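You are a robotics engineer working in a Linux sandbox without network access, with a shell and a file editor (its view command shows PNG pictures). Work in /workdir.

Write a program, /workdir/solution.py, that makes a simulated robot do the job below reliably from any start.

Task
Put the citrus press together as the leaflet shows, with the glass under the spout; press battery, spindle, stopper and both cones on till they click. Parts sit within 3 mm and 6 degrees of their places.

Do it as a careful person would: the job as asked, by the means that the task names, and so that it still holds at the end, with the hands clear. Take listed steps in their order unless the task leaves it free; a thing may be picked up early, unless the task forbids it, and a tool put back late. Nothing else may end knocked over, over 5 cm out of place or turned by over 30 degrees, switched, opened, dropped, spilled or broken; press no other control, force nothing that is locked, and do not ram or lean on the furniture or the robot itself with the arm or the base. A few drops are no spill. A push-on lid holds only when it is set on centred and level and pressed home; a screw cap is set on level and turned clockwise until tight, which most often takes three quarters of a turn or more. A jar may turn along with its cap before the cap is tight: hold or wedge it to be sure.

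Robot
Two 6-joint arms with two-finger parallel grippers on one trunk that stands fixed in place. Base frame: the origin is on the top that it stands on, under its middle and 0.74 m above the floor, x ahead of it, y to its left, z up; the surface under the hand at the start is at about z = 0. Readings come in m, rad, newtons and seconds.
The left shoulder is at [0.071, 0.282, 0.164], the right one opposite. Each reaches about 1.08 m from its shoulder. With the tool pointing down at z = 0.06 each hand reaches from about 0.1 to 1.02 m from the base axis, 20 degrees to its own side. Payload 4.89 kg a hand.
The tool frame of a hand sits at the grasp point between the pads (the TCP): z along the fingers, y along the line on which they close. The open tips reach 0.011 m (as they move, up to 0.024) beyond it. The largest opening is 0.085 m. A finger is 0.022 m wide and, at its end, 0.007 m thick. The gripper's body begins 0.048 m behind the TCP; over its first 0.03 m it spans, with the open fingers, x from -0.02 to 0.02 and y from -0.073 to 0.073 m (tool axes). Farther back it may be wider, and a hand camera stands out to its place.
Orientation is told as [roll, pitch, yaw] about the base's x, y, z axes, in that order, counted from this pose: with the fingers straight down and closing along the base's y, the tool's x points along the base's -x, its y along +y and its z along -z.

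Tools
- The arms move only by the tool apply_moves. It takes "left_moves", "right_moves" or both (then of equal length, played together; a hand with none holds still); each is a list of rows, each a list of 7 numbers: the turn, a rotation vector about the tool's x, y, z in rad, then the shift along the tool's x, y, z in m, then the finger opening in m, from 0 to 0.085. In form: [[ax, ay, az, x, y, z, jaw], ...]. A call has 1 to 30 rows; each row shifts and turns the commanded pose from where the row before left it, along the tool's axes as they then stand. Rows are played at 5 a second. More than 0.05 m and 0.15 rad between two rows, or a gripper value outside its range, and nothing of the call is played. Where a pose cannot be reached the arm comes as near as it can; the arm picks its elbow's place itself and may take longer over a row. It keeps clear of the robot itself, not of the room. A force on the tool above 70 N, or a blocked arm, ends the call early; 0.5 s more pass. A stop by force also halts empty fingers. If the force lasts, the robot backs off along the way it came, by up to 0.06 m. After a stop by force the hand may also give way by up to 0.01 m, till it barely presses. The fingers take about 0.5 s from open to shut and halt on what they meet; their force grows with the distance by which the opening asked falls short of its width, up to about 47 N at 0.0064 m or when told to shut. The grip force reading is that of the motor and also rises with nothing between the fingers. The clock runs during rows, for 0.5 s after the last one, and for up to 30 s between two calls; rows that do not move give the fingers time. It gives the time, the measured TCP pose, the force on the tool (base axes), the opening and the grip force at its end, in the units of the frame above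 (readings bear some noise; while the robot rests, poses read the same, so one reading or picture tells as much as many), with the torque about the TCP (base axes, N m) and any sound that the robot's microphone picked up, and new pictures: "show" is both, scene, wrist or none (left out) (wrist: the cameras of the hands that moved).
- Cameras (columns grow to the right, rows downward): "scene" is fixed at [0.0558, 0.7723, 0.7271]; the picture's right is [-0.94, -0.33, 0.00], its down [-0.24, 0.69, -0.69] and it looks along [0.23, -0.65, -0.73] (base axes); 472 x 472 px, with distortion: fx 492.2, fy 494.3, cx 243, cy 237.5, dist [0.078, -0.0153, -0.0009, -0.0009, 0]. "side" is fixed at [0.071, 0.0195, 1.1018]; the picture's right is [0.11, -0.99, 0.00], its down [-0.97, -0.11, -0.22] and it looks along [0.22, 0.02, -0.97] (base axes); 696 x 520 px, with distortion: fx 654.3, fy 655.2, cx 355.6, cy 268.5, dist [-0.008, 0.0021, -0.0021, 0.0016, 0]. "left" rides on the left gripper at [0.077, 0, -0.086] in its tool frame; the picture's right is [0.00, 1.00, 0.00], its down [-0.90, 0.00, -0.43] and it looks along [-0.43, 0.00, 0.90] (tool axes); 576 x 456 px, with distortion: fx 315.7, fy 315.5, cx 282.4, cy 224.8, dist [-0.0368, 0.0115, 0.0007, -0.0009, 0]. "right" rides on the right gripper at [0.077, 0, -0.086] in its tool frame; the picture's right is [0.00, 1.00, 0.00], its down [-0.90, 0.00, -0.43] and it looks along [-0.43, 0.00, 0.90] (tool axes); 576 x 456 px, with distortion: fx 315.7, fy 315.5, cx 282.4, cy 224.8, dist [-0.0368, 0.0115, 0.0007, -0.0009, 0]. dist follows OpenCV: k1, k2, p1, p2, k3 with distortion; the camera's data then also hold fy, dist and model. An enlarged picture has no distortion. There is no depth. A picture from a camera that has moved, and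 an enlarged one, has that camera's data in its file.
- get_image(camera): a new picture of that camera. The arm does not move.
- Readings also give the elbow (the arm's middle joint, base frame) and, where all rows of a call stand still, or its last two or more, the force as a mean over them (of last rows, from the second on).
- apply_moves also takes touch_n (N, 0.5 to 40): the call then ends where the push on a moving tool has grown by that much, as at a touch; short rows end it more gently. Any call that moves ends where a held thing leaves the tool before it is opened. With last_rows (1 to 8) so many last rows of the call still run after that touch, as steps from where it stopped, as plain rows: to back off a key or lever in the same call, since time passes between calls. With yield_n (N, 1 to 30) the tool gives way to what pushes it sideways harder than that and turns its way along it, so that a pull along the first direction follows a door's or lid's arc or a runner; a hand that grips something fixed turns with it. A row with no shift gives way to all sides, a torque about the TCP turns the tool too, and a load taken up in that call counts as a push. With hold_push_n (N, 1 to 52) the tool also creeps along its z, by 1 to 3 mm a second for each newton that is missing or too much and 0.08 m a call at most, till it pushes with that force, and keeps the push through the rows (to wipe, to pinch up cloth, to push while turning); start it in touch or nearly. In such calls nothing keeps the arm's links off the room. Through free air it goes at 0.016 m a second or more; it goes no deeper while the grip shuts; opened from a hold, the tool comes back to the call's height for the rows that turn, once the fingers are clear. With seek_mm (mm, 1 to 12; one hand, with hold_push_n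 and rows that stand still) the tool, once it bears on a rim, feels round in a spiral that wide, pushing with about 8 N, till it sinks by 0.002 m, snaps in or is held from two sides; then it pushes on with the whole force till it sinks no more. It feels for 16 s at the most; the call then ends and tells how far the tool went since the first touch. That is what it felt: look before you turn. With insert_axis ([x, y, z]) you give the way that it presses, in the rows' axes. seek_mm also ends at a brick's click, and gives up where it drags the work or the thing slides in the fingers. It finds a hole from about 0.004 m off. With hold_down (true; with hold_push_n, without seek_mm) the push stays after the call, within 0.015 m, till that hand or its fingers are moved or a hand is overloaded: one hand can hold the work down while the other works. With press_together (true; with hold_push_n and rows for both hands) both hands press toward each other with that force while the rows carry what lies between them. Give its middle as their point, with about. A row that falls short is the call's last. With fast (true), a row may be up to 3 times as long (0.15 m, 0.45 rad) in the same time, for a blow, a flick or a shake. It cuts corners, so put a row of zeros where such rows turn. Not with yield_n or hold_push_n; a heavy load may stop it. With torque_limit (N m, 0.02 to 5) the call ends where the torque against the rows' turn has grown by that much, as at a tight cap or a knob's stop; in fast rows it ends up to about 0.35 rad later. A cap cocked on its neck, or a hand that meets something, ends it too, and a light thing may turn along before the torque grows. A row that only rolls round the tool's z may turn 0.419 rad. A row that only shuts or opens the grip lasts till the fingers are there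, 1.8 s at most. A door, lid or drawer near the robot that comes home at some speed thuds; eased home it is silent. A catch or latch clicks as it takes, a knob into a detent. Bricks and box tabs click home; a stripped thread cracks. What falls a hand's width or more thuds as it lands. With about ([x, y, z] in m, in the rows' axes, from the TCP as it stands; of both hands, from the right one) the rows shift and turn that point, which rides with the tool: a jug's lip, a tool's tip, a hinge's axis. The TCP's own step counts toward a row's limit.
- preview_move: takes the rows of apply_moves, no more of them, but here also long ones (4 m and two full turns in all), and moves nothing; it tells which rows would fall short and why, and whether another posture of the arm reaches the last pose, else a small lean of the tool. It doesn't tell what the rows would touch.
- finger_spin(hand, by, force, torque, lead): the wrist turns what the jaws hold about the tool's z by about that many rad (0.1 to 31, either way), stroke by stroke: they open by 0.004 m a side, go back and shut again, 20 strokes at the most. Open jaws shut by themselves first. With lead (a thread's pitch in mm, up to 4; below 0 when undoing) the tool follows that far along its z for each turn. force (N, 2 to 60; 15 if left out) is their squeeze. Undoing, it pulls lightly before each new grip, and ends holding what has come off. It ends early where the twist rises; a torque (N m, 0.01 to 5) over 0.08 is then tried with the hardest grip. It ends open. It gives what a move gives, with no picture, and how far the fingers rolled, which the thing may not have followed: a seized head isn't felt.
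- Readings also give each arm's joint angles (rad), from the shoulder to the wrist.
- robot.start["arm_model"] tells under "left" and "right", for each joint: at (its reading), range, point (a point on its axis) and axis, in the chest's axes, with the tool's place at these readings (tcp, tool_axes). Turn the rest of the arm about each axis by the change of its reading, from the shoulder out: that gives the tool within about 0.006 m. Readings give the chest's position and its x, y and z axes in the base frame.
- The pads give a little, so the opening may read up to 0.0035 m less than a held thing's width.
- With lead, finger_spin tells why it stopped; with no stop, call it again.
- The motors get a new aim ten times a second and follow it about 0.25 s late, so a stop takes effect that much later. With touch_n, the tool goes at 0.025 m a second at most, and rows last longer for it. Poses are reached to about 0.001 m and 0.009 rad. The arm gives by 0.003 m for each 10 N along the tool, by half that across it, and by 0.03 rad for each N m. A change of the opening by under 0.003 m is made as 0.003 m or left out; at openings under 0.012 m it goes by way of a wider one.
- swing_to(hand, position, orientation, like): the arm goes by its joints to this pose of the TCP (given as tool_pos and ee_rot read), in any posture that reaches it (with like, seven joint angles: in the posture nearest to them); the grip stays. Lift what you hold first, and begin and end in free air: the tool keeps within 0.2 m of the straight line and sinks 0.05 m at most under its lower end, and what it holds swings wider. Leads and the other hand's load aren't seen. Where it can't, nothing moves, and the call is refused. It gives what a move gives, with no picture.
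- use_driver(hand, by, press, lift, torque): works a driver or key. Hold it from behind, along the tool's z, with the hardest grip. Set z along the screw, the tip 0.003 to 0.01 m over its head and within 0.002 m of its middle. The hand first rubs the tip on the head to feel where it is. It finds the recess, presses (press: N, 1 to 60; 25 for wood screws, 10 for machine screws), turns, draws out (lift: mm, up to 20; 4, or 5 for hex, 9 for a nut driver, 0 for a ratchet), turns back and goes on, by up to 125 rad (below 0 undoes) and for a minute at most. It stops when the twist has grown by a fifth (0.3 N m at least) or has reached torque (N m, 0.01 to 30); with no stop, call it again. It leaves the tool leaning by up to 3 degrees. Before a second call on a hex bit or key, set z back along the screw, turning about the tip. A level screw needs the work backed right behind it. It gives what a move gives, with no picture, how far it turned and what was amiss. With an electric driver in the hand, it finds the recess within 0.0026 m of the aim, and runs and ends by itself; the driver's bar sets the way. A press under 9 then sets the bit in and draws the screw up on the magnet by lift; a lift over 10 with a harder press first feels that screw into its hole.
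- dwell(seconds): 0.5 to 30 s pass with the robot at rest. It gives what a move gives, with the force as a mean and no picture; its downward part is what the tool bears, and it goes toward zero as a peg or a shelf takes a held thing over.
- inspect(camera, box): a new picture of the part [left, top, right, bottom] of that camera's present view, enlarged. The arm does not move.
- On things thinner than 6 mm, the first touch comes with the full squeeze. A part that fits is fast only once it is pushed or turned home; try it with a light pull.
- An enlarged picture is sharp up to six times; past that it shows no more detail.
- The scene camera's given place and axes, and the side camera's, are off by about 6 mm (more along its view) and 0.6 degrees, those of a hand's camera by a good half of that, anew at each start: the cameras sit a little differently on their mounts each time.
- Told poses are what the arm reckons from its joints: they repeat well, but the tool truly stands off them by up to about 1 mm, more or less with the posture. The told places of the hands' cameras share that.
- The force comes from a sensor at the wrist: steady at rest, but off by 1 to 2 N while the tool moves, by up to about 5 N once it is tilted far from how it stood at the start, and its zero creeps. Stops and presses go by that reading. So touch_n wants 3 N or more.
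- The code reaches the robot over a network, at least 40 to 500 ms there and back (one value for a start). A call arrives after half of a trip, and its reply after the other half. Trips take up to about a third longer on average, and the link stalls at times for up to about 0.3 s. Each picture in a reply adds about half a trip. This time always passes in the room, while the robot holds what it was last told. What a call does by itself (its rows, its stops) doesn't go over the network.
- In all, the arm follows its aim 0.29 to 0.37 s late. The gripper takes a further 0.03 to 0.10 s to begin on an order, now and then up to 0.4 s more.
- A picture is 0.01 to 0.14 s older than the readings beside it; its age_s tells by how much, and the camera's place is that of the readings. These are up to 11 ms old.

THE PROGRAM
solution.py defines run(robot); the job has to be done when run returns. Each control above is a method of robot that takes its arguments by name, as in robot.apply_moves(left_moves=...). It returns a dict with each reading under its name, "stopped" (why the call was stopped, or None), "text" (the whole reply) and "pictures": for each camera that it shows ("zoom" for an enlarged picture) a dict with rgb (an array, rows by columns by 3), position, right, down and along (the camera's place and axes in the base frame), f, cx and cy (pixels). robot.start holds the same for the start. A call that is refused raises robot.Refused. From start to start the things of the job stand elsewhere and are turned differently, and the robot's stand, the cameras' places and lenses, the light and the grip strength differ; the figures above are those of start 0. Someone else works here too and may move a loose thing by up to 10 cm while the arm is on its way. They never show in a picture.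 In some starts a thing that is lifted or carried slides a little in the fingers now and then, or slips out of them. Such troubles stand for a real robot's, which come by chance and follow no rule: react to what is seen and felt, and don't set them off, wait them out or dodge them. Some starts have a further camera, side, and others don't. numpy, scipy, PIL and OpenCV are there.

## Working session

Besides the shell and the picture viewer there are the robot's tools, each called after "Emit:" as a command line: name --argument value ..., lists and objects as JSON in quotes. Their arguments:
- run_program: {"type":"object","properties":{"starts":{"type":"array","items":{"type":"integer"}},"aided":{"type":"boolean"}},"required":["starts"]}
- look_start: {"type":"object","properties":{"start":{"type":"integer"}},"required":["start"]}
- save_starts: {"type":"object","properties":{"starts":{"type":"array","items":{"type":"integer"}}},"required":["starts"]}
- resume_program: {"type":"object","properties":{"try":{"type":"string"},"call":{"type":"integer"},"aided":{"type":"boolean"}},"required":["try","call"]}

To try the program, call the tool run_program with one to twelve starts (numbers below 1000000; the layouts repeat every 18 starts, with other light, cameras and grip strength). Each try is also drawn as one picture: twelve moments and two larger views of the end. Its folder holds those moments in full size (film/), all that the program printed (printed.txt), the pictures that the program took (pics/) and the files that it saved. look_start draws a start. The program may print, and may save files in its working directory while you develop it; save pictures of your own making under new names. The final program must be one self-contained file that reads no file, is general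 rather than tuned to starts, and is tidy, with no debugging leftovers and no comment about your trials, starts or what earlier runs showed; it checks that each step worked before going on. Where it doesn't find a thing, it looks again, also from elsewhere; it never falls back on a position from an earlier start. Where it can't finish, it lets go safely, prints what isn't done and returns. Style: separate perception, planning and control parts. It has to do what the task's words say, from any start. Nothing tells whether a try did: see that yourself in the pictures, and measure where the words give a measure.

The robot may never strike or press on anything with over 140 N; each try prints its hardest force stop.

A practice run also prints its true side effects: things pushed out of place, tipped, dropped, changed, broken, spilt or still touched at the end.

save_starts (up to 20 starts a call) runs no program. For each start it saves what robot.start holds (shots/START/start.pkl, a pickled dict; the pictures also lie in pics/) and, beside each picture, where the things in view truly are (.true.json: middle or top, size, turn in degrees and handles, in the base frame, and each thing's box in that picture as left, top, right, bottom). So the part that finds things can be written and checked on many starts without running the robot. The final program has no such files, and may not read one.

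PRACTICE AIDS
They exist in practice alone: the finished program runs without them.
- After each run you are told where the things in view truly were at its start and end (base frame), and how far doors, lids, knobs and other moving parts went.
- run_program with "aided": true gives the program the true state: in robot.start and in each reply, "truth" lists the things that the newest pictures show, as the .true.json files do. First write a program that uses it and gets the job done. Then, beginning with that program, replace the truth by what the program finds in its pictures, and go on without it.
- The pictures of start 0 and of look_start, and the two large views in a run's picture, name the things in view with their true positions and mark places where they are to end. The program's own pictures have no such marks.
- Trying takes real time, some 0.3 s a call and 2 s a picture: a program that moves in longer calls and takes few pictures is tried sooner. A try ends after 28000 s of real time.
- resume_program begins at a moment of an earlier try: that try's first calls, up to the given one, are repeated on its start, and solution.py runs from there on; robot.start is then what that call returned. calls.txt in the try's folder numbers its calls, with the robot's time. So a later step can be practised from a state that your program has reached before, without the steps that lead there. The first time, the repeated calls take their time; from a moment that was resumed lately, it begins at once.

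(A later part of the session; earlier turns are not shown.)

View /tmp/m.png

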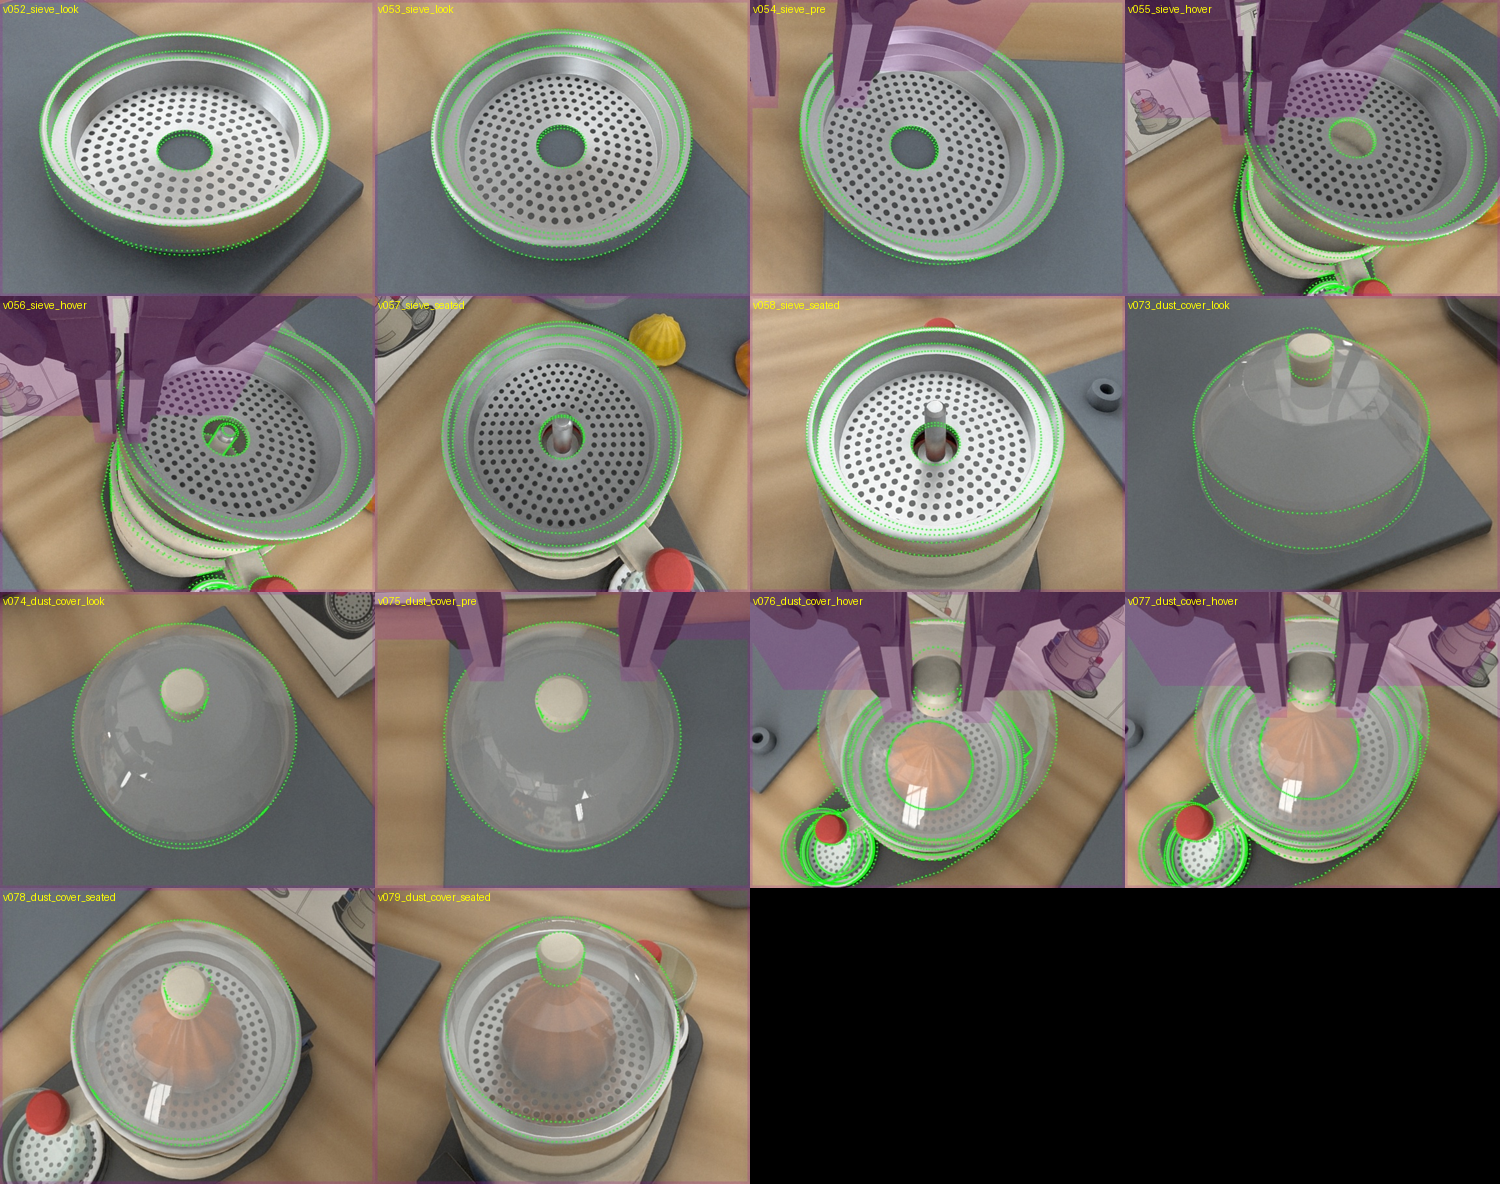

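```bash
cd /workdir; ls; ls dev; wc -l dev/*.py; cat dev/build.sh; cat dev/s1_geometry.py
```

```text
dev
pics
runs
shots
solution.py
start0
build.sh
cal.py
cal8.pkl
data.py
dev.py
ex1.py
ex2.py
ex3.py
fing.py
h.py
lib0.py
load.py
m1.py
m2.py
meas.py
mont.py
mounts.pkl
r
s1_geometry.py
s2_parts.py
s3_perception.py
s4_planning.py
s5_control.py
s6_job.py
sv.py
t.py
t2.py
t3.py
vm.py
x1.py
    32 dev/cal.py
     9 dev/data.py
    29 dev/dev.py
    43 dev/ex1.py
    22 dev/ex2.py
    33 dev/ex3.py
    21 dev/fing.py
     7 dev/h.py
    84 dev/lib0.py
    48 dev/load.py
    24 dev/m1.py
    23 dev/m2.py
    63 dev/meas.py
    14 dev/mont.py
   298 dev/s1_geometry.py
   253 dev/s2_parts.py
   466 dev/s3_perception.py
   422 dev/s4_planning.py
    95 dev/s5_control.py
   263 dev/s6_job.py
     5 dev/sv.py
    18 dev/t.py
    15 dev/t2.py
    13 dev/t3.py
    14 dev/vm.py
     9 dev/x1.py
  2323 total
#!/bin/bash
# build.sh [extra files]: concatenates the sections; with FINAL=1 strips the DEV lines
cd /workdir/dev
if [ -n "$FINAL" ]; then cat s[1-9]*_*.py | grep -v '# DEV$' > ../solution.py; else cat s[1-9]*_*.py "$@" > ../solution.py; fi
python3 -m py_compile ../solution.py && wc -l ../solution.py; rm -rf ../__pycache__
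import math
from dataclasses import dataclass
from functools import cache, cached_property
from itertools import product

import cv2
import numpy as np
from scipy.optimize import least_squares
from scipy.spatial.transform import Rotation

# ======================================================================================
# Geometry: poses and solids
# ======================================================================================

MM = 0.001
X, Y, Z = np.eye(3)
DOWN = np.diag([-1.0, 1.0, -1.0])       # tool axes with the fingers straight down
HANDS = ("left", "right")


def rot(vector):
    return cv2.Rodrigues(np.asarray(vector, float))[0]


def rotvec(matrix):
    return Rotation.from_matrix(matrix).as_rotvec()


def unit(v):
    v = np.asarray(v, float)
    return v / np.maximum(np.linalg.norm(v, axis=-1, keepdims=True), 1e-12)


def wrap(angle):
    return (angle + np.pi) % (2 * np.pi) - np.pi


def frame(position=(0, 0, 0), axes=np.eye(3)):
    pose = np.eye(4)
    pose[:3, :3], pose[:3, 3] = axes, position
    return pose


def inv(pose):
    return frame(-pose[:3, :3].T @ pose[:3, 3], pose[:3, :3].T)


def apply(pose, points):
    return np.asarray(points, float) @ pose[:3, :3].T + pose[:3, 3]


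def shifted(pose, offset):
    return frame(pose[:3, 3] + offset, pose[:3, :3])


def turned(pose, vector, about):
    """The pose after a turn by a rotation vector about a point, both in the outer frame."""
    turn = rot(vector)
    return frame(about + turn @ (pose[:3, 3] - about), turn @ pose[:3, :3])


def angle_between(a, b):
    return math.atan2(np.linalg.norm(np.cross(a, b)), np.dot(a, b))


def turn_between(a, b):
    """The shortest rotation vector that takes direction a to direction b."""
    axis = np.cross(a, b)
    if np.linalg.norm(axis) < 1e-9:
        axis = np.cross(a, X if abs(a[0]) < 0.9 else Y)
    return unit(axis) * angle_between(a, b)


def heading(vector):
    return math.atan2(vector[1], vector[0])


def gap(a, b):
    """Distance and angle between two poses."""
    return np.linalg.norm(a[:3, 3] - b[:3, 3]), np.linalg.norm(rotvec(a[:3, :3].T @ b[:3, :3]))


def between(a, b, share):
    turn = rot(share * rotvec(b[:3, :3] @ a[:3, :3].T))
    return frame(a[:3, 3] + share * (b[:3, 3] - a[:3, 3]), turn @ a[:3, :3])


def along_line(a, b, spacing):
    count = max(1, int(np.linalg.norm(b - a) / spacing))
    return a + np.outer((np.arange(count) + 0.5) / count, b - a)


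def polygon_distance(points, corners):
    """Signed distance of 2D points from a closed polygon, below zero inside."""
    sides = np.roll(corners, -1, 0) - corners
    rel = points[:, None] - corners
    share = np.clip((rel * sides).sum(2) / np.maximum((sides ** 2).sum(1), 1e-12), 0, 1)
    distance = np.sqrt(((rel - share[..., None] * sides) ** 2).sum(2).min(1))
    straddles = (rel[..., 1] < 0) != (rel[..., 1] < sides[:, 1])
    beside = (rel[..., 0] * sides[:, 1] - rel[..., 1] * sides[:, 0]) * sides[:, 1] < 0
    return np.where((straddles & beside).sum(1) % 2 == 1, -distance, distance)


class Lathe:
    """A solid of revolution about z.

    profile: its (radius, height) corners in mm, counter-clockwise. creases: the corners that
    show as a line even where they aren't on the silhouette. notch: half the angle of a gap at +x.
    """

    def __init__(self, profile, creases=(), centre=(0, 0), notch=0.0):
        self.profile = np.array(profile, float) * MM
        self.creases, self.notch = creases, notch
        self.centre = np.array([*centre, 0.0]) * MM
        self.sides = np.roll(self.profile, -1, 0) - self.profile
        self.normals = unit(self.sides[:, ::-1] * [1, -1])

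    def outline(self, eye, spacing):
        """Points on the edges seen from eye: places, tangents and outward normals."""
        eye = eye - self.centre
        reach, bearing = math.hypot(eye[0], eye[1]), heading(eye)
        pieces = []
        for k, (r, z) in enumerate(self.profile):
            if r <= 0:
                continue
            count = max(8, int(2 * np.pi * r / spacing))
            angles = (np.arange(count) + 0.5) * 2 * np.pi / count
            before, after = self.normals[k - 1], self.normals[k]
            ray = np.stack([reach * np.cos(angles - bearing) - r, np.full(count, eye[2] - z)], 1)
            convex = before[0] * after[1] - before[1] * after[0] > 0
            silhouette = ((ray @ before > 0) != (ray @ after > 0)) & convex
            keep = silhouette | ((k in self.creases) & (ray @ before > 0) & (ray @ after > 0))
            out = np.stack([np.cos(angles), np.sin(angles), np.zeros(count)], 1)[keep]
            middle = unit(before + after)
            pieces.append((r * out + z * Z, out[:, [1, 0, 2]] * [-1, 1, 0], middle[0] * out + middle[1] * Z))
        for (r, z), side, (nr, nz) in zip(self.profile, self.sides, self.normals):
            if nr < 1e-3 or np.linalg.norm(side) < spacing / 2:
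                continue
            cosine = (nr * r - nz * (eye[2] - z)) / (nr * reach + 1e-12)
            for sign in (1, -1) if abs(cosine) < 1 else ():
                angle = bearing + sign * math.acos(cosine)
                out = np.array([math.cos(angle), math.sin(angle), 0])
                start, step = r * out + z * Z, side[0] * out + side[1] * Z
                places = along_line(start, start + step, spacing)
                ones = np.ones((len(places), 1))
                pieces.append((places, ones * unit(step), ones * (nr * out + nz * Z)))
        places, tangents, normals = (np.concatenate(a) for a in zip(*pieces))
        keep = np.abs(np.arctan2(places[:, 1], places[:, 0])) >= self.notch
        return places[keep] + self.centre, tangents[keep], normals[keep]

    def hides(self, points, eye):
        start, ray = (points - self.centre)[:, None], (eye - points)[:, None]
        (r0, z0), (nr, nz) = self.profile.T, self.normals.T
        flat = np.abs(nr) < 1e-6
        p, q = nr * r0 - nz * (start[..., 2] - z0), -nz * ray[..., 2]
        a = nr ** 2 * (ray[..., :2] ** 2).sum(2) - q * q
        b = nr ** 2 * (ray[..., :2] * start[..., :2]).sum(2) - p * q
        c = nr ** 2 * (start[..., :2] ** 2).sum(2) - p * p
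        disc = np.where(flat, 0.0, b * b - a * c)
        root, hidden = np.sqrt(np.maximum(disc, 0)), np.zeros(len(points), bool)
        for sign in (1, -1):
            t = (sign * root - b) / np.where(np.abs(a) < 1e-14, 1e-14, a)
            hit = start + t[..., None] * ray
            dr, dz = np.hypot(hit[..., 0], hit[..., 1]) - r0, hit[..., 2] - z0
            share = (dr * self.sides[:, 0] + dz * self.sides[:, 1]) / (self.sides ** 2).sum(1)
            on_side = (disc >= 0) & (share >= 0) & (share <= 1) & (np.abs(dr * nr + dz * nz) < 1e-5)
            hidden |= (on_side & (t > 0) & (t < 1)).any(1)
        return hidden

    def distance(self, points):
        rel = points - self.centre
        return polygon_distance(np.stack([np.hypot(rel[:, 0], rel[:, 1]), rel[:, 2]], 1), self.profile)

    def corners(self):
        angles = np.linspace(0, 2 * np.pi, 24, endpoint=False)
        out = np.stack([np.cos(angles), np.sin(angles), 0 * angles], 1)
        return np.concatenate([r * out + z * Z for r, z in self.profile if r > 0]) + self.centre


class Prism:
    """A convex upright prism: corners in mm, counter-clockwise, between two heights.

    rounding: the radius of its edges, by which its silhouette draws in.
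    """

    def __init__(self, corners, bottom, top, creases=True, rounding=0.0):
        self.plan, self.bottom, self.top = np.array(corners, float) * MM, bottom * MM, top * MM
        self.creases, self.rounding = creases, rounding * MM
        sides = np.roll(self.plan, -1, 0) - self.plan
        walls = unit(np.c_[sides[:, 1], -sides[:, 0], np.zeros(len(sides))])
        self.normals = np.r_[walls, [Z, -Z]]
        self.offsets = np.r_[(walls[:, :2] * self.plan).sum(1), self.top, -self.bottom]

    def outline(self, eye, spacing):
        count, pieces = len(self.plan), []
        facing = self.normals @ eye > self.offsets
        for k in range(count):
            a, b = self.plan[k], self.plan[(k + 1) % count]
            for start, end, other in (((*a, self.top), (*b, self.top), count),
                                      ((*a, self.bottom), (*b, self.bottom), count + 1),
                                      ((*a, self.bottom), (*a, self.top), (k - 1) % count)):
                if facing[k] != facing[other] or (self.creases and facing[k]):
                    start, end = np.array(start), np.array(end)
                    places = along_line(start, end, spacing)
                    ones = np.ones((len(places), 1))
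                    pieces.append((places, ones * unit(end - start), ones * (self.normals[k] + self.normals[other])))
        places, tangents, corners = (np.concatenate(a) for a in zip(*pieces))
        outward = unit(np.cross(tangents, places - eye))
        outward *= np.sign((outward * corners).sum(1, keepdims=True))
        return places + self.rounding * (outward - corners), tangents, unit(corners)

    def hides(self, points, eye):
        rate = (eye - points) @ self.normals.T
        t = (self.offsets - self.rounding / 3 - points @ self.normals.T) / np.where(np.abs(rate) < 1e-12, 1e-12, rate)
        enter, leave = np.where(rate < 0, t, 0).max(1), np.where(rate >= 0, t, 1).min(1)
        return np.maximum(enter, 0) < np.minimum(leave, 1)

    def distance(self, points):
        beyond = points @ self.normals.T - self.offsets
        side, end = beyond[:, :-2].max(1), beyond[:, -2:].max(1)
        return np.hypot(np.maximum(side, 0), np.maximum(end, 0)) + np.minimum(np.maximum(side, end), 0)

    def corners(self):
        rim = np.concatenate([np.linspace(a, b, 3, endpoint=False)
                              for a, b in zip(self.plan, np.roll(self.plan, -1, 0))])
        return np.concatenate([np.c_[rim, np.full(len(rim), z)] for z in (self.bottom, self.top)])


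class Oval:
    """A solid squeezed along y to a share of its width."""

    def __init__(self, solid, share):
        self.solid, self.scale = solid, np.array([1, share, 1])

    def outline(self, eye, spacing):
        places, tangents, normals = self.solid.outline(eye / self.scale, spacing)
        return places * self.scale, unit(tangents * self.scale), unit(normals / self.scale)

    def hides(self, points, eye):
        return self.solid.hides(points / self.scale, eye / self.scale)

    def corners(self):
        return self.solid.corners() * self.scale


class Lines:
    """Straight edges, each from one point to another (mm), that always show and hide nothing."""

    def __init__(self, *ends):
        self.ends = np.array(ends, float) * MM

    def outline(self, eye, spacing):
        runs = [along_line(a, b, spacing) for a, b in self.ends]
        tangents = np.repeat(unit(self.ends[:, 1] - self.ends[:, 0]), [len(run) for run in runs], 0)
        return np.concatenate(runs), tangents, 0 * tangents

    def hides(self, points, eye):
        return np.zeros(len(points), bool)

    def corners(self):
        return self.ends.reshape(-1, 3)


def box(xs, ys, zs, **more):
    return Prism([(xs[0], ys[0]), (xs[1], ys[0]), (xs[1], ys[1]), (xs[0], ys[1])], *zs, **more)


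def cylinder(radius, bottom, top, **more):
    return Lathe([(0, bottom), (radius, bottom), (radius, top), (0, top)], **more)


class Shape:
    """A union of solids in a frame of its own. tints names the colours of its first solids."""

    def __init__(self, *solids, tints=(), clear=()):
        self.solids, self.tints = solids, tints
        self.opaque = [solid for k, solid in enumerate(solids) if k not in clear]
        self.points = np.concatenate([s.corners() for s in solids])
        self.low, self.high = self.points.min(0), self.points.max(0)
        self.middle = (self.low + self.high) / 2
        self.radius = np.linalg.norm(self.points - self.middle, axis=1).max()

    def outline(self, eye, spacing):
        """Points on the visible edges: places, tangents, outward normals and the solid of each."""
        pieces = [solid.outline(eye, spacing) for solid in self.solids]
        owners = np.repeat(np.arange(len(pieces)), [len(piece[0]) for piece in pieces])
        places, tangents, normals = (np.concatenate(a) for a in zip(*pieces))
        keep = ~self.hides(places + 0.2 * MM * normals, eye)
        return places[keep], tangents[keep], normals[keep], owners[keep]

    def hides(self, points, eye):
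        hidden = np.zeros(len(points), bool)
        for solid in self.opaque:
            hidden |= solid.hides(points, eye)
        return hidden

    def distance(self, points):
        return np.min([s.distance(points) for s in self.solids], 0)
```

```bash
cd /workdir; cat dev/s2_parts.py
```

```text
# ======================================================================================
# The press and its parts (mm). Each part's frame has z up and its origin at the foot, as assembled.
# ======================================================================================

BOARD_TOP = 8 * MM

FOOT = [(-95.5, -22), (-93.5, -31), (-86, -39), (-30, -65), (30, -65), (122, -41.5), (133, -34),
        (137.5, -22)]
FOOT += [(x, -y) for x, y in reversed(FOOT)]

BASE = Shape(
    Prism(FOOT, 0.5, 11.5, creases=False),
    cylinder(60.9, 11.5, 99.7, creases=(1,)),
    Lathe([(57, 99.7), (60.9, 99.7), (60.9, 105.4), (57, 105.4)], creases=(2, 3), notch=0.2),
    Lathe([(5.3, 99.7), (12.9, 99.7), (12.9, 105.4), (6.2, 105.4), (5.3, 104.5)], creases=(1, 4)),
    box((60, 69.8), (-9, 9), (93, 99.7)),
    box((-89.7, -86.2), (-24, 24), (11.5, 43.5), creases=False),
    box((-64.8, -61.3), (-24, 24), (11.5, 43.5), creases=False),
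    box((-89.7, -61.3), (20.7, 24), (11.5, 43.5), creases=False),
    box((-89.7, -61.3), (-24, -20.7), (11.5, 43.5), creases=False),
    Lathe([(34.7, 11.5), (37, 11.5), (37, 14.7), (34.7, 14.7)], creases=(3,), centre=(100, 0)))

LEAFLET = Shape(Prism([(0, 0), (190, 0), (190, 262), (186, 265)], -210, 210), tints=("plain",))
LEAFLET_UPRIGHT = frame(axes=np.array([[1.0, 0, 0], [0, 0, -1], [0, 1, 0]]))
BOARD = Shape(box((-125, 125), (-145, 145), (0, 8), creases=False), tints=("plain",))
SOCKET = Shape(Lathe([(5.5, 0), (15, 0), (12.5, 13.5), (5.5, 13.5)], creases=(2, 3)))

ANY_PITCH = tuple(range(-180, 180, 10))
LEANING = tuple(range(-48, 49, 8))


@dataclass(frozen=True)
class Grip:
    """A place on a part that the pads can pinch (mm)."""
    width: float
    low: float                  # the pads bear on the part from this height ...
    high: float                 # ... to this one
    wall: float = 0.0           # radius of the wall that is pinched; 0 for a grip right across
    azimuths: tuple = ()        # closing directions in degrees; none where any will do
    pitches: tuple = LEANING    # angles of the fingers from the part's downward axis, in degrees
    squeeze: float = 10.0       # how far the opening asked falls short of the width
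    cost: float = 0.0

    @property
    def release(self):
        """The opening (m) that lets go of it."""
        return max(self.width + 8, 13) * MM


@dataclass(frozen=True)
class Part:
    name: str
    shape: Shape
    seat: tuple                 # place of its origin in the base's frame (mm)
    grips: tuple
    onto: str = "base"          # the part that takes it
    rests: tuple = (0,)         # tilts of its axis at which it lies still, in degrees
    upsets: tuple = (180,)      # further ones, after a fall
    stopovers: tuple = (0,)     # those in which it may be put down to change the grasp
    symmetry: int = 0           # how many turns about z look alike; 0 for a round part
    entry: float = 10.0         # how far above its seat it first meets the press (mm)
    clicks: bool = False
    turns_over: bool = False    # alike either way up
    soft: bool = False          # goes oval in the grip, and round again when let go at its entry

    @property
    def height(self):
        return self.shape.points[:, 2].max()


PARTS = (
    Part("battery", Shape(box((-10, 10), (-20, 20), (0, 52), creases=False, rounding=2),
                          box((-10, 10), (-20, 20), (52, 64), creases=False, rounding=2), tints=("blue", "dark")),
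         (-75.5, 0, 15),
         (Grip(40, 42, 64, azimuths=(90, 270), pitches=ANY_PITCH),
          Grip(40, 21, 43, azimuths=(90, 270), pitches=ANY_PITCH, cost=1),
          Grip(20, 42, 64, azimuths=(0, 180), pitches=ANY_PITCH, cost=1)),
         rests=(0, 90, 180), upsets=(78, 102), stopovers=(0, 90), symmetry=2, entry=29, clicks=True),
    Part("drip dish", Shape(Lathe([(0, 0), (32.2, 0), (32.9, 12.7), (30.1, 12.7), (30.1, 2.8), (0, 2.8)],
                                  creases=(2, 3, 4))),
         (100, 0, 12), (Grip(66, 3, 12.5),), entry=3),
    Part("glass", Shape(Lathe([(0, 0), (26, 0), (27.8, 71.6), (25, 71.6), (23, 6), (0, 6)], creases=(2, 3)),
                        cylinder(23, 5.9, 6), clear=(0, 1)),
         (100, 0, 15), (Grip(55, 48, 72, pitches=ANY_PITCH, squeeze=4),), "drip dish",
         upsets=(88.5, 180), entry=10),
    Part("spindle", Shape(Lathe([(0, 0), (3.8, 0), (4.9, 1.1), (4.9, 18), (8.9, 18), (8.9, 23), (5, 23),
                                 (5, 60.5), (3.5, 62), (0, 62)], creases=(1, 4, 5, 8))),
         (0, 0, 88), (Grip(10, 38, 60, pitches=ANY_PITCH), Grip(10, 26, 46, pitches=ANY_PITCH, cost=0.5),
                      Grip(10, 1, 16, pitches=ANY_PITCH, cost=2)),
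         rests=(96,), upsets=(0, 78, 108), stopovers=(96,), entry=18, clicks=True),
    Part("seal ring", Shape(Lathe([(14.5, 0), (18, 0), (19, 1), (19, 7.7), (17.9, 8.8), (14.5, 8.8)],
                                  creases=(5,)), tints=("red",)),
         (0, 0, 100), (Grip(38, 1, 8),), entry=6, turns_over=True, soft=True),
    Part("collector", Shape(
        Lathe([(20, 0), (55.8, 0), (55.8, 33.6), (52.9, 33.6), (52.9, 3), (22.9, 3), (22.9, 10.8),
               (14.1, 17.4), (10.9, 17.4), (10.9, 16), (20, 9)], creases=(2, 3, 6, 8)),
        box((55, 72), (-8, 8), (0.3, 9.6)),
        Lathe([(4.9, 0), (8.9, 0), (8.9, 13), (4.9, 13)], creases=(2, 3), centre=(80, 0))),
         (0, 0, 100), (Grip(3.5, 15, 34, wall=54.4),), symmetry=1, entry=6),
    Part("stopper", Shape(Lathe([(0, 0), (3.4, 0), (4.4, 1), (4.4, 11.2), (9.9, 11.2), (9.9, 22), (8.6, 23.4),
                                 (0, 23.4)]), tints=("red",)),
         (80, 0, 102), (Grip(20, 12, 22, pitches=ANY_PITCH),), "collector",
         rests=(0, 180), upsets=(64, 90), stopovers=(0, 90), entry=11, clicks=True),
    Part("sieve", Shape(Lathe([(12, 0), (48, 0), (51.5, 4), (52, 15), (57.7, 15), (57.7, 27), (54.9, 27),
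                               (54.9, 17.5), (49, 17.5), (48, 2.5), (12, 2.5)], creases=(5, 6, 7, 8, 10))),
         (0, 0, 119), (Grip(3.5, 19, 27, wall=56.3),), "collector", entry=15),
    Part("small cone", Shape(Lathe([(0, 0), (25.9, 0), (25.9, 2.3), (21, 2.3), (20.5, 12), (16.4, 22),
                                    (10.3, 30), (2, 37), (0, 37)], creases=(2,)), tints=("yellow",)),
         (0, 0, 124), (Grip(42, 4, 14),), entry=26, clicks=True),
    Part("large cone", Shape(Lathe([(0, 0), (28.8, 0), (28.6, 8), (26.7, 18), (21.5, 28), (14, 38), (2, 48),
                                    (0, 48)]), tints=("orange",)),
         (0, 0, 127), (Grip(57, 2.5, 12),), "small cone", entry=34, clicks=True),
    Part("dust cover", Shape(Lathe([(0, 0), (53.8, 0), (53.8, 21), (42, 35), (25, 46), (0, 47)], creases=(2,)),
                             Lathe([(0, 47), (8.9, 47), (10, 59.8), (7.8, 62), (0, 62)], creases=(2,)),
                             clear=(0,)),
         (0, 0, 136.5), (Grip(20, 49.5, 60),), "sieve", entry=10),
)
PART = {part.name: part for part in PARTS}


def seat_pose(part, base):
    return base @ frame(np.array(part.seat) * MM)


# ======================================================================================
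# The robot's build
# ======================================================================================

JAW_MAX = 0.085
CAMERA_MOUNT = frame((0.077, 0, -0.086), np.array([[0, -0.902, -0.431], [1, 0, 0], [0, -0.431, 0.902]])
                     / [1, math.hypot(0.902, 0.431), math.hypot(0.902, 0.431)])
PAD_EDGES = Shape(Lines(*[[(x, side * y, z) for x, y, z in ends] for side in (1, -1) for ends in (
    ((11, 43.9, -25.4), (11, 43.9, 7)), ((11, 49.1, -25.4), (11, 49.1, 7)), ((11, 44.6, -26.4), (11, 48.4, -26.4)),
    ((-10.8, 42.55, -25.4), (-10.8, 42.55, 7)), ((-6, 42.55, 10.85), (6, 42.55, 10.85)))]))     # with the jaws open


def tip_reach(opening):
    """How far the fingertips stand beyond the TCP; they swing back as they open."""
    link = 0.06
    return 0.024 - link + math.sqrt(link ** 2 - (opening / 2 - 0.005) ** 2)


def finger_shape(opening):
    """The fingers as solids in the tool frame, for telling what they hide."""
    half, tip = opening / 2 / MM, tip_reach(opening) / MM
    solids = []
    for s in (1, -1):
        solids.append(box((-12, 12), sorted((s * (half - 0.3), s * (half + 9.5))), (tip - 40, tip + 1)))
        solids.append(box((-21, 21), sorted((s * (half + 1), s * (half + 33))), (tip - 75, tip - 33)))
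    return Shape(*solids, box((-38, 38), (-40, 40), (-120, -62)))


@cache
def hand_spheres(opening):
    """The gripper and its camera as spheres in the tool frame: x, y, z, radius, margin to keep."""
    half, tip = opening / 2, tip_reach(opening)
    spheres = []
    for s in (1, -1):
        for x in (-0.0105, -0.005, 0, 0.005, 0.0105):
            for back in (0.0005, 0.006, 0.013, 0.022, 0.032):
                spheres += [(x, s * (half + out), tip - back, 0.0005, 0.0008) for out in (0.0005, 0.0075)]
        for x in (-0.007, 0.007):
            spheres += [(x, s * (half + 0.009), tip - 0.034, 0.007, 0.002),
                        (x, s * (half + 0.017), tip - 0.043, 0.007, 0.002),
                        (x, s * (half + 0.025), tip - 0.052, 0.008, 0.002),
                        (x, s * (half / 2 + 0.043), -0.064, 0.012, 0.003), (x, s * 0.052, -0.083, 0.016, 0.003)]
        for x in (-0.012, 0, 0.012):
            spheres += [(x, s * (half + 0.007), tip - 0.046, 0.008, 0.002),
                        (x, s * (half / 2 + 0.01), -0.058, 0.008, 0.002)]
        spheres += [(x, s * 0.018, -0.083, 0.02, 0.003) for x in (-0.014, 0.014)]
    spheres += [(0, 0, -0.108, 0.04, 0.004), (0, 0, -0.135, 0.042, 0.005), (0.05, 0, -0.11, 0.015, 0.006),
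                (0.081, 0, -0.095, 0.027, 0.008)]
    return np.array(spheres)


class Chain:
    """Kinematics of one arm, with the elbow up and the wrist as it stands at the start."""

    UPPER, FORE, OFFSET, WRIST, TOOL = 0.425, 0.392, 0.134, 0.1, 0.242

    def __init__(self, hand, start):
        model = start["arm_model"][hand]
        self.side = 1 if hand == "right" else -1
        self.shoulder = np.array(start["chest position"]) + model["point"][0]
        self.low, self.high = np.delete(np.array(model["range"]), 2, 0).T + [[0.05], [-0.05]]
        self.low[2], self.low[4], self.high[4] = 0.3, 0.3, np.pi - 0.3      # off the singular postures

    def joints_at(self, qs):
        """Sideways axis, elbow, three wrist points and tool poses for rows of joint angles."""
        qs = np.atleast_2d(qs)
        azimuth = self.side * qs[:, :1]
        ahead = np.cos(azimuth) * X + np.sin(azimuth) * Y
        aside = self.side * (np.cos(azimuth) * Y - np.sin(azimuth) * X)

        def leaning(angle):
            return np.sin(angle)[:, None] * ahead + np.cos(angle)[:, None] * Z

        elbow = self.shoulder + self.UPPER * leaning(qs[:, 1])
        first = elbow + self.FORE * leaning(qs[:, 1] + qs[:, 2])
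        second = first + self.OFFSET * aside
        lean = qs[:, 1] + qs[:, 2] - qs[:, 3] + np.pi / 2
        link = leaning(lean)
        third = second + self.WRIST * link
        tz = np.cos(qs[:, 4:5]) * aside + np.sin(qs[:, 4:5]) * leaning(lean + np.pi / 2)
        tx = -np.cos(qs[:, 5:]) * link - self.side * np.sin(qs[:, 5:]) * np.cross(tz, link)
        tools = np.tile(np.eye(4), (len(qs), 1, 1))
        tools[:, :3] = np.stack([tx, np.cross(tz, tx), tz, third + self.TOOL * tz], 2)
        return aside, elbow, first, second, third, tools

    def forward(self, qs):
        return self.joints_at(qs)[-1]

    def inverse(self, poses):
        """Joint angles for tool poses; rows of NaN where there are none."""
        poses = np.reshape(poses, (-1, 4, 4))
        tx, tz = poses[:, :3, 0], poses[:, :3, 2]
        third = poses[:, :3, 3] - self.TOOL * tz - self.shoulder
        reach = np.hypot(third[:, 0], third[:, 1])
        azimuth = (np.arctan2(third[:, 1], third[:, 0])
                   - self.side * np.arcsin(np.minimum(self.OFFSET / reach, 1)))[:, None]
        ahead = np.cos(azimuth) * X + np.sin(azimuth) * Y
        aside = self.side * (np.cos(azimuth) * Y - np.sin(azimuth) * X)
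        lean = np.arctan2((tz * ahead).sum(1), tz[:, 2]) - np.pi / 2
        link = np.sin(lean)[:, None] * ahead + np.cos(lean)[:, None] * Z
        second = third - self.WRIST * link
        out, up = (second * ahead).sum(1), second[:, 2]
        cosine = (out ** 2 + up ** 2 - self.UPPER ** 2 - self.FORE ** 2) / (2 * self.UPPER * self.FORE)
        bend = np.arccos(np.clip(cosine, -1, 1))
        lift = np.arctan2(out, up) - np.arctan2(self.FORE * np.sin(bend), self.UPPER + self.FORE * np.cos(bend))
        qs = np.stack([self.side * azimuth[:, 0], lift, bend, wrap(lift + bend + np.pi / 2 - lean - 1.8) + 1.8,
                       np.arccos(np.clip((tz * aside).sum(1), -1, 1)),
                       self.side * np.arctan2(-(tx * np.cross(tz, link)).sum(1), -(tx * link).sum(1))], 1)
        qs[(reach < self.OFFSET + 0.03) | (qs < self.low).any(1) | (qs > self.high).any(1)] = np.nan
        return qs

    def link_spheres(self, qs):
        """Spheres round the links, from the pedestal out: centres, radii, and the link of each."""
        aside, elbow, first, second, third, tools = self.joints_at(qs)
        shoulder = self.shoulder + 0 * elbow
        link, tz = (third - second) / self.WRIST, tools[:, :3, 2]
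        tubes = ((shoulder - 0.13 * Z, shoulder + 0.015 * Z, 0.072, 3, 0),
                 (shoulder + 0.08 * aside, shoulder + 0.16 * aside, 0.068, 2, 0),
                 (shoulder + 0.138 * aside, elbow + 0.138 * aside, 0.058, 9, 0),
                 (elbow, elbow + 0.16 * aside, 0.066, 4, 1),
                 (elbow + 0.007 * aside, first + 0.007 * aside, 0.047, 9, 1),
                 (first - 0.02 * aside, second, 0.047, 5, 2),
                 (second - 0.03 * link, third, 0.047, 4, 2),
                 (third - 0.03 * tz, third + 0.08 * tz, 0.046, 4, 3))
        centres = np.concatenate([np.linspace(a, b, n, axis=1) for a, b, _, n, _ in tubes], 1)
        counts = [tube[3] for tube in tubes]
        return centres, np.repeat([t[2] for t in tubes], counts), np.repeat([t[4] for t in tubes], counts), tools
```

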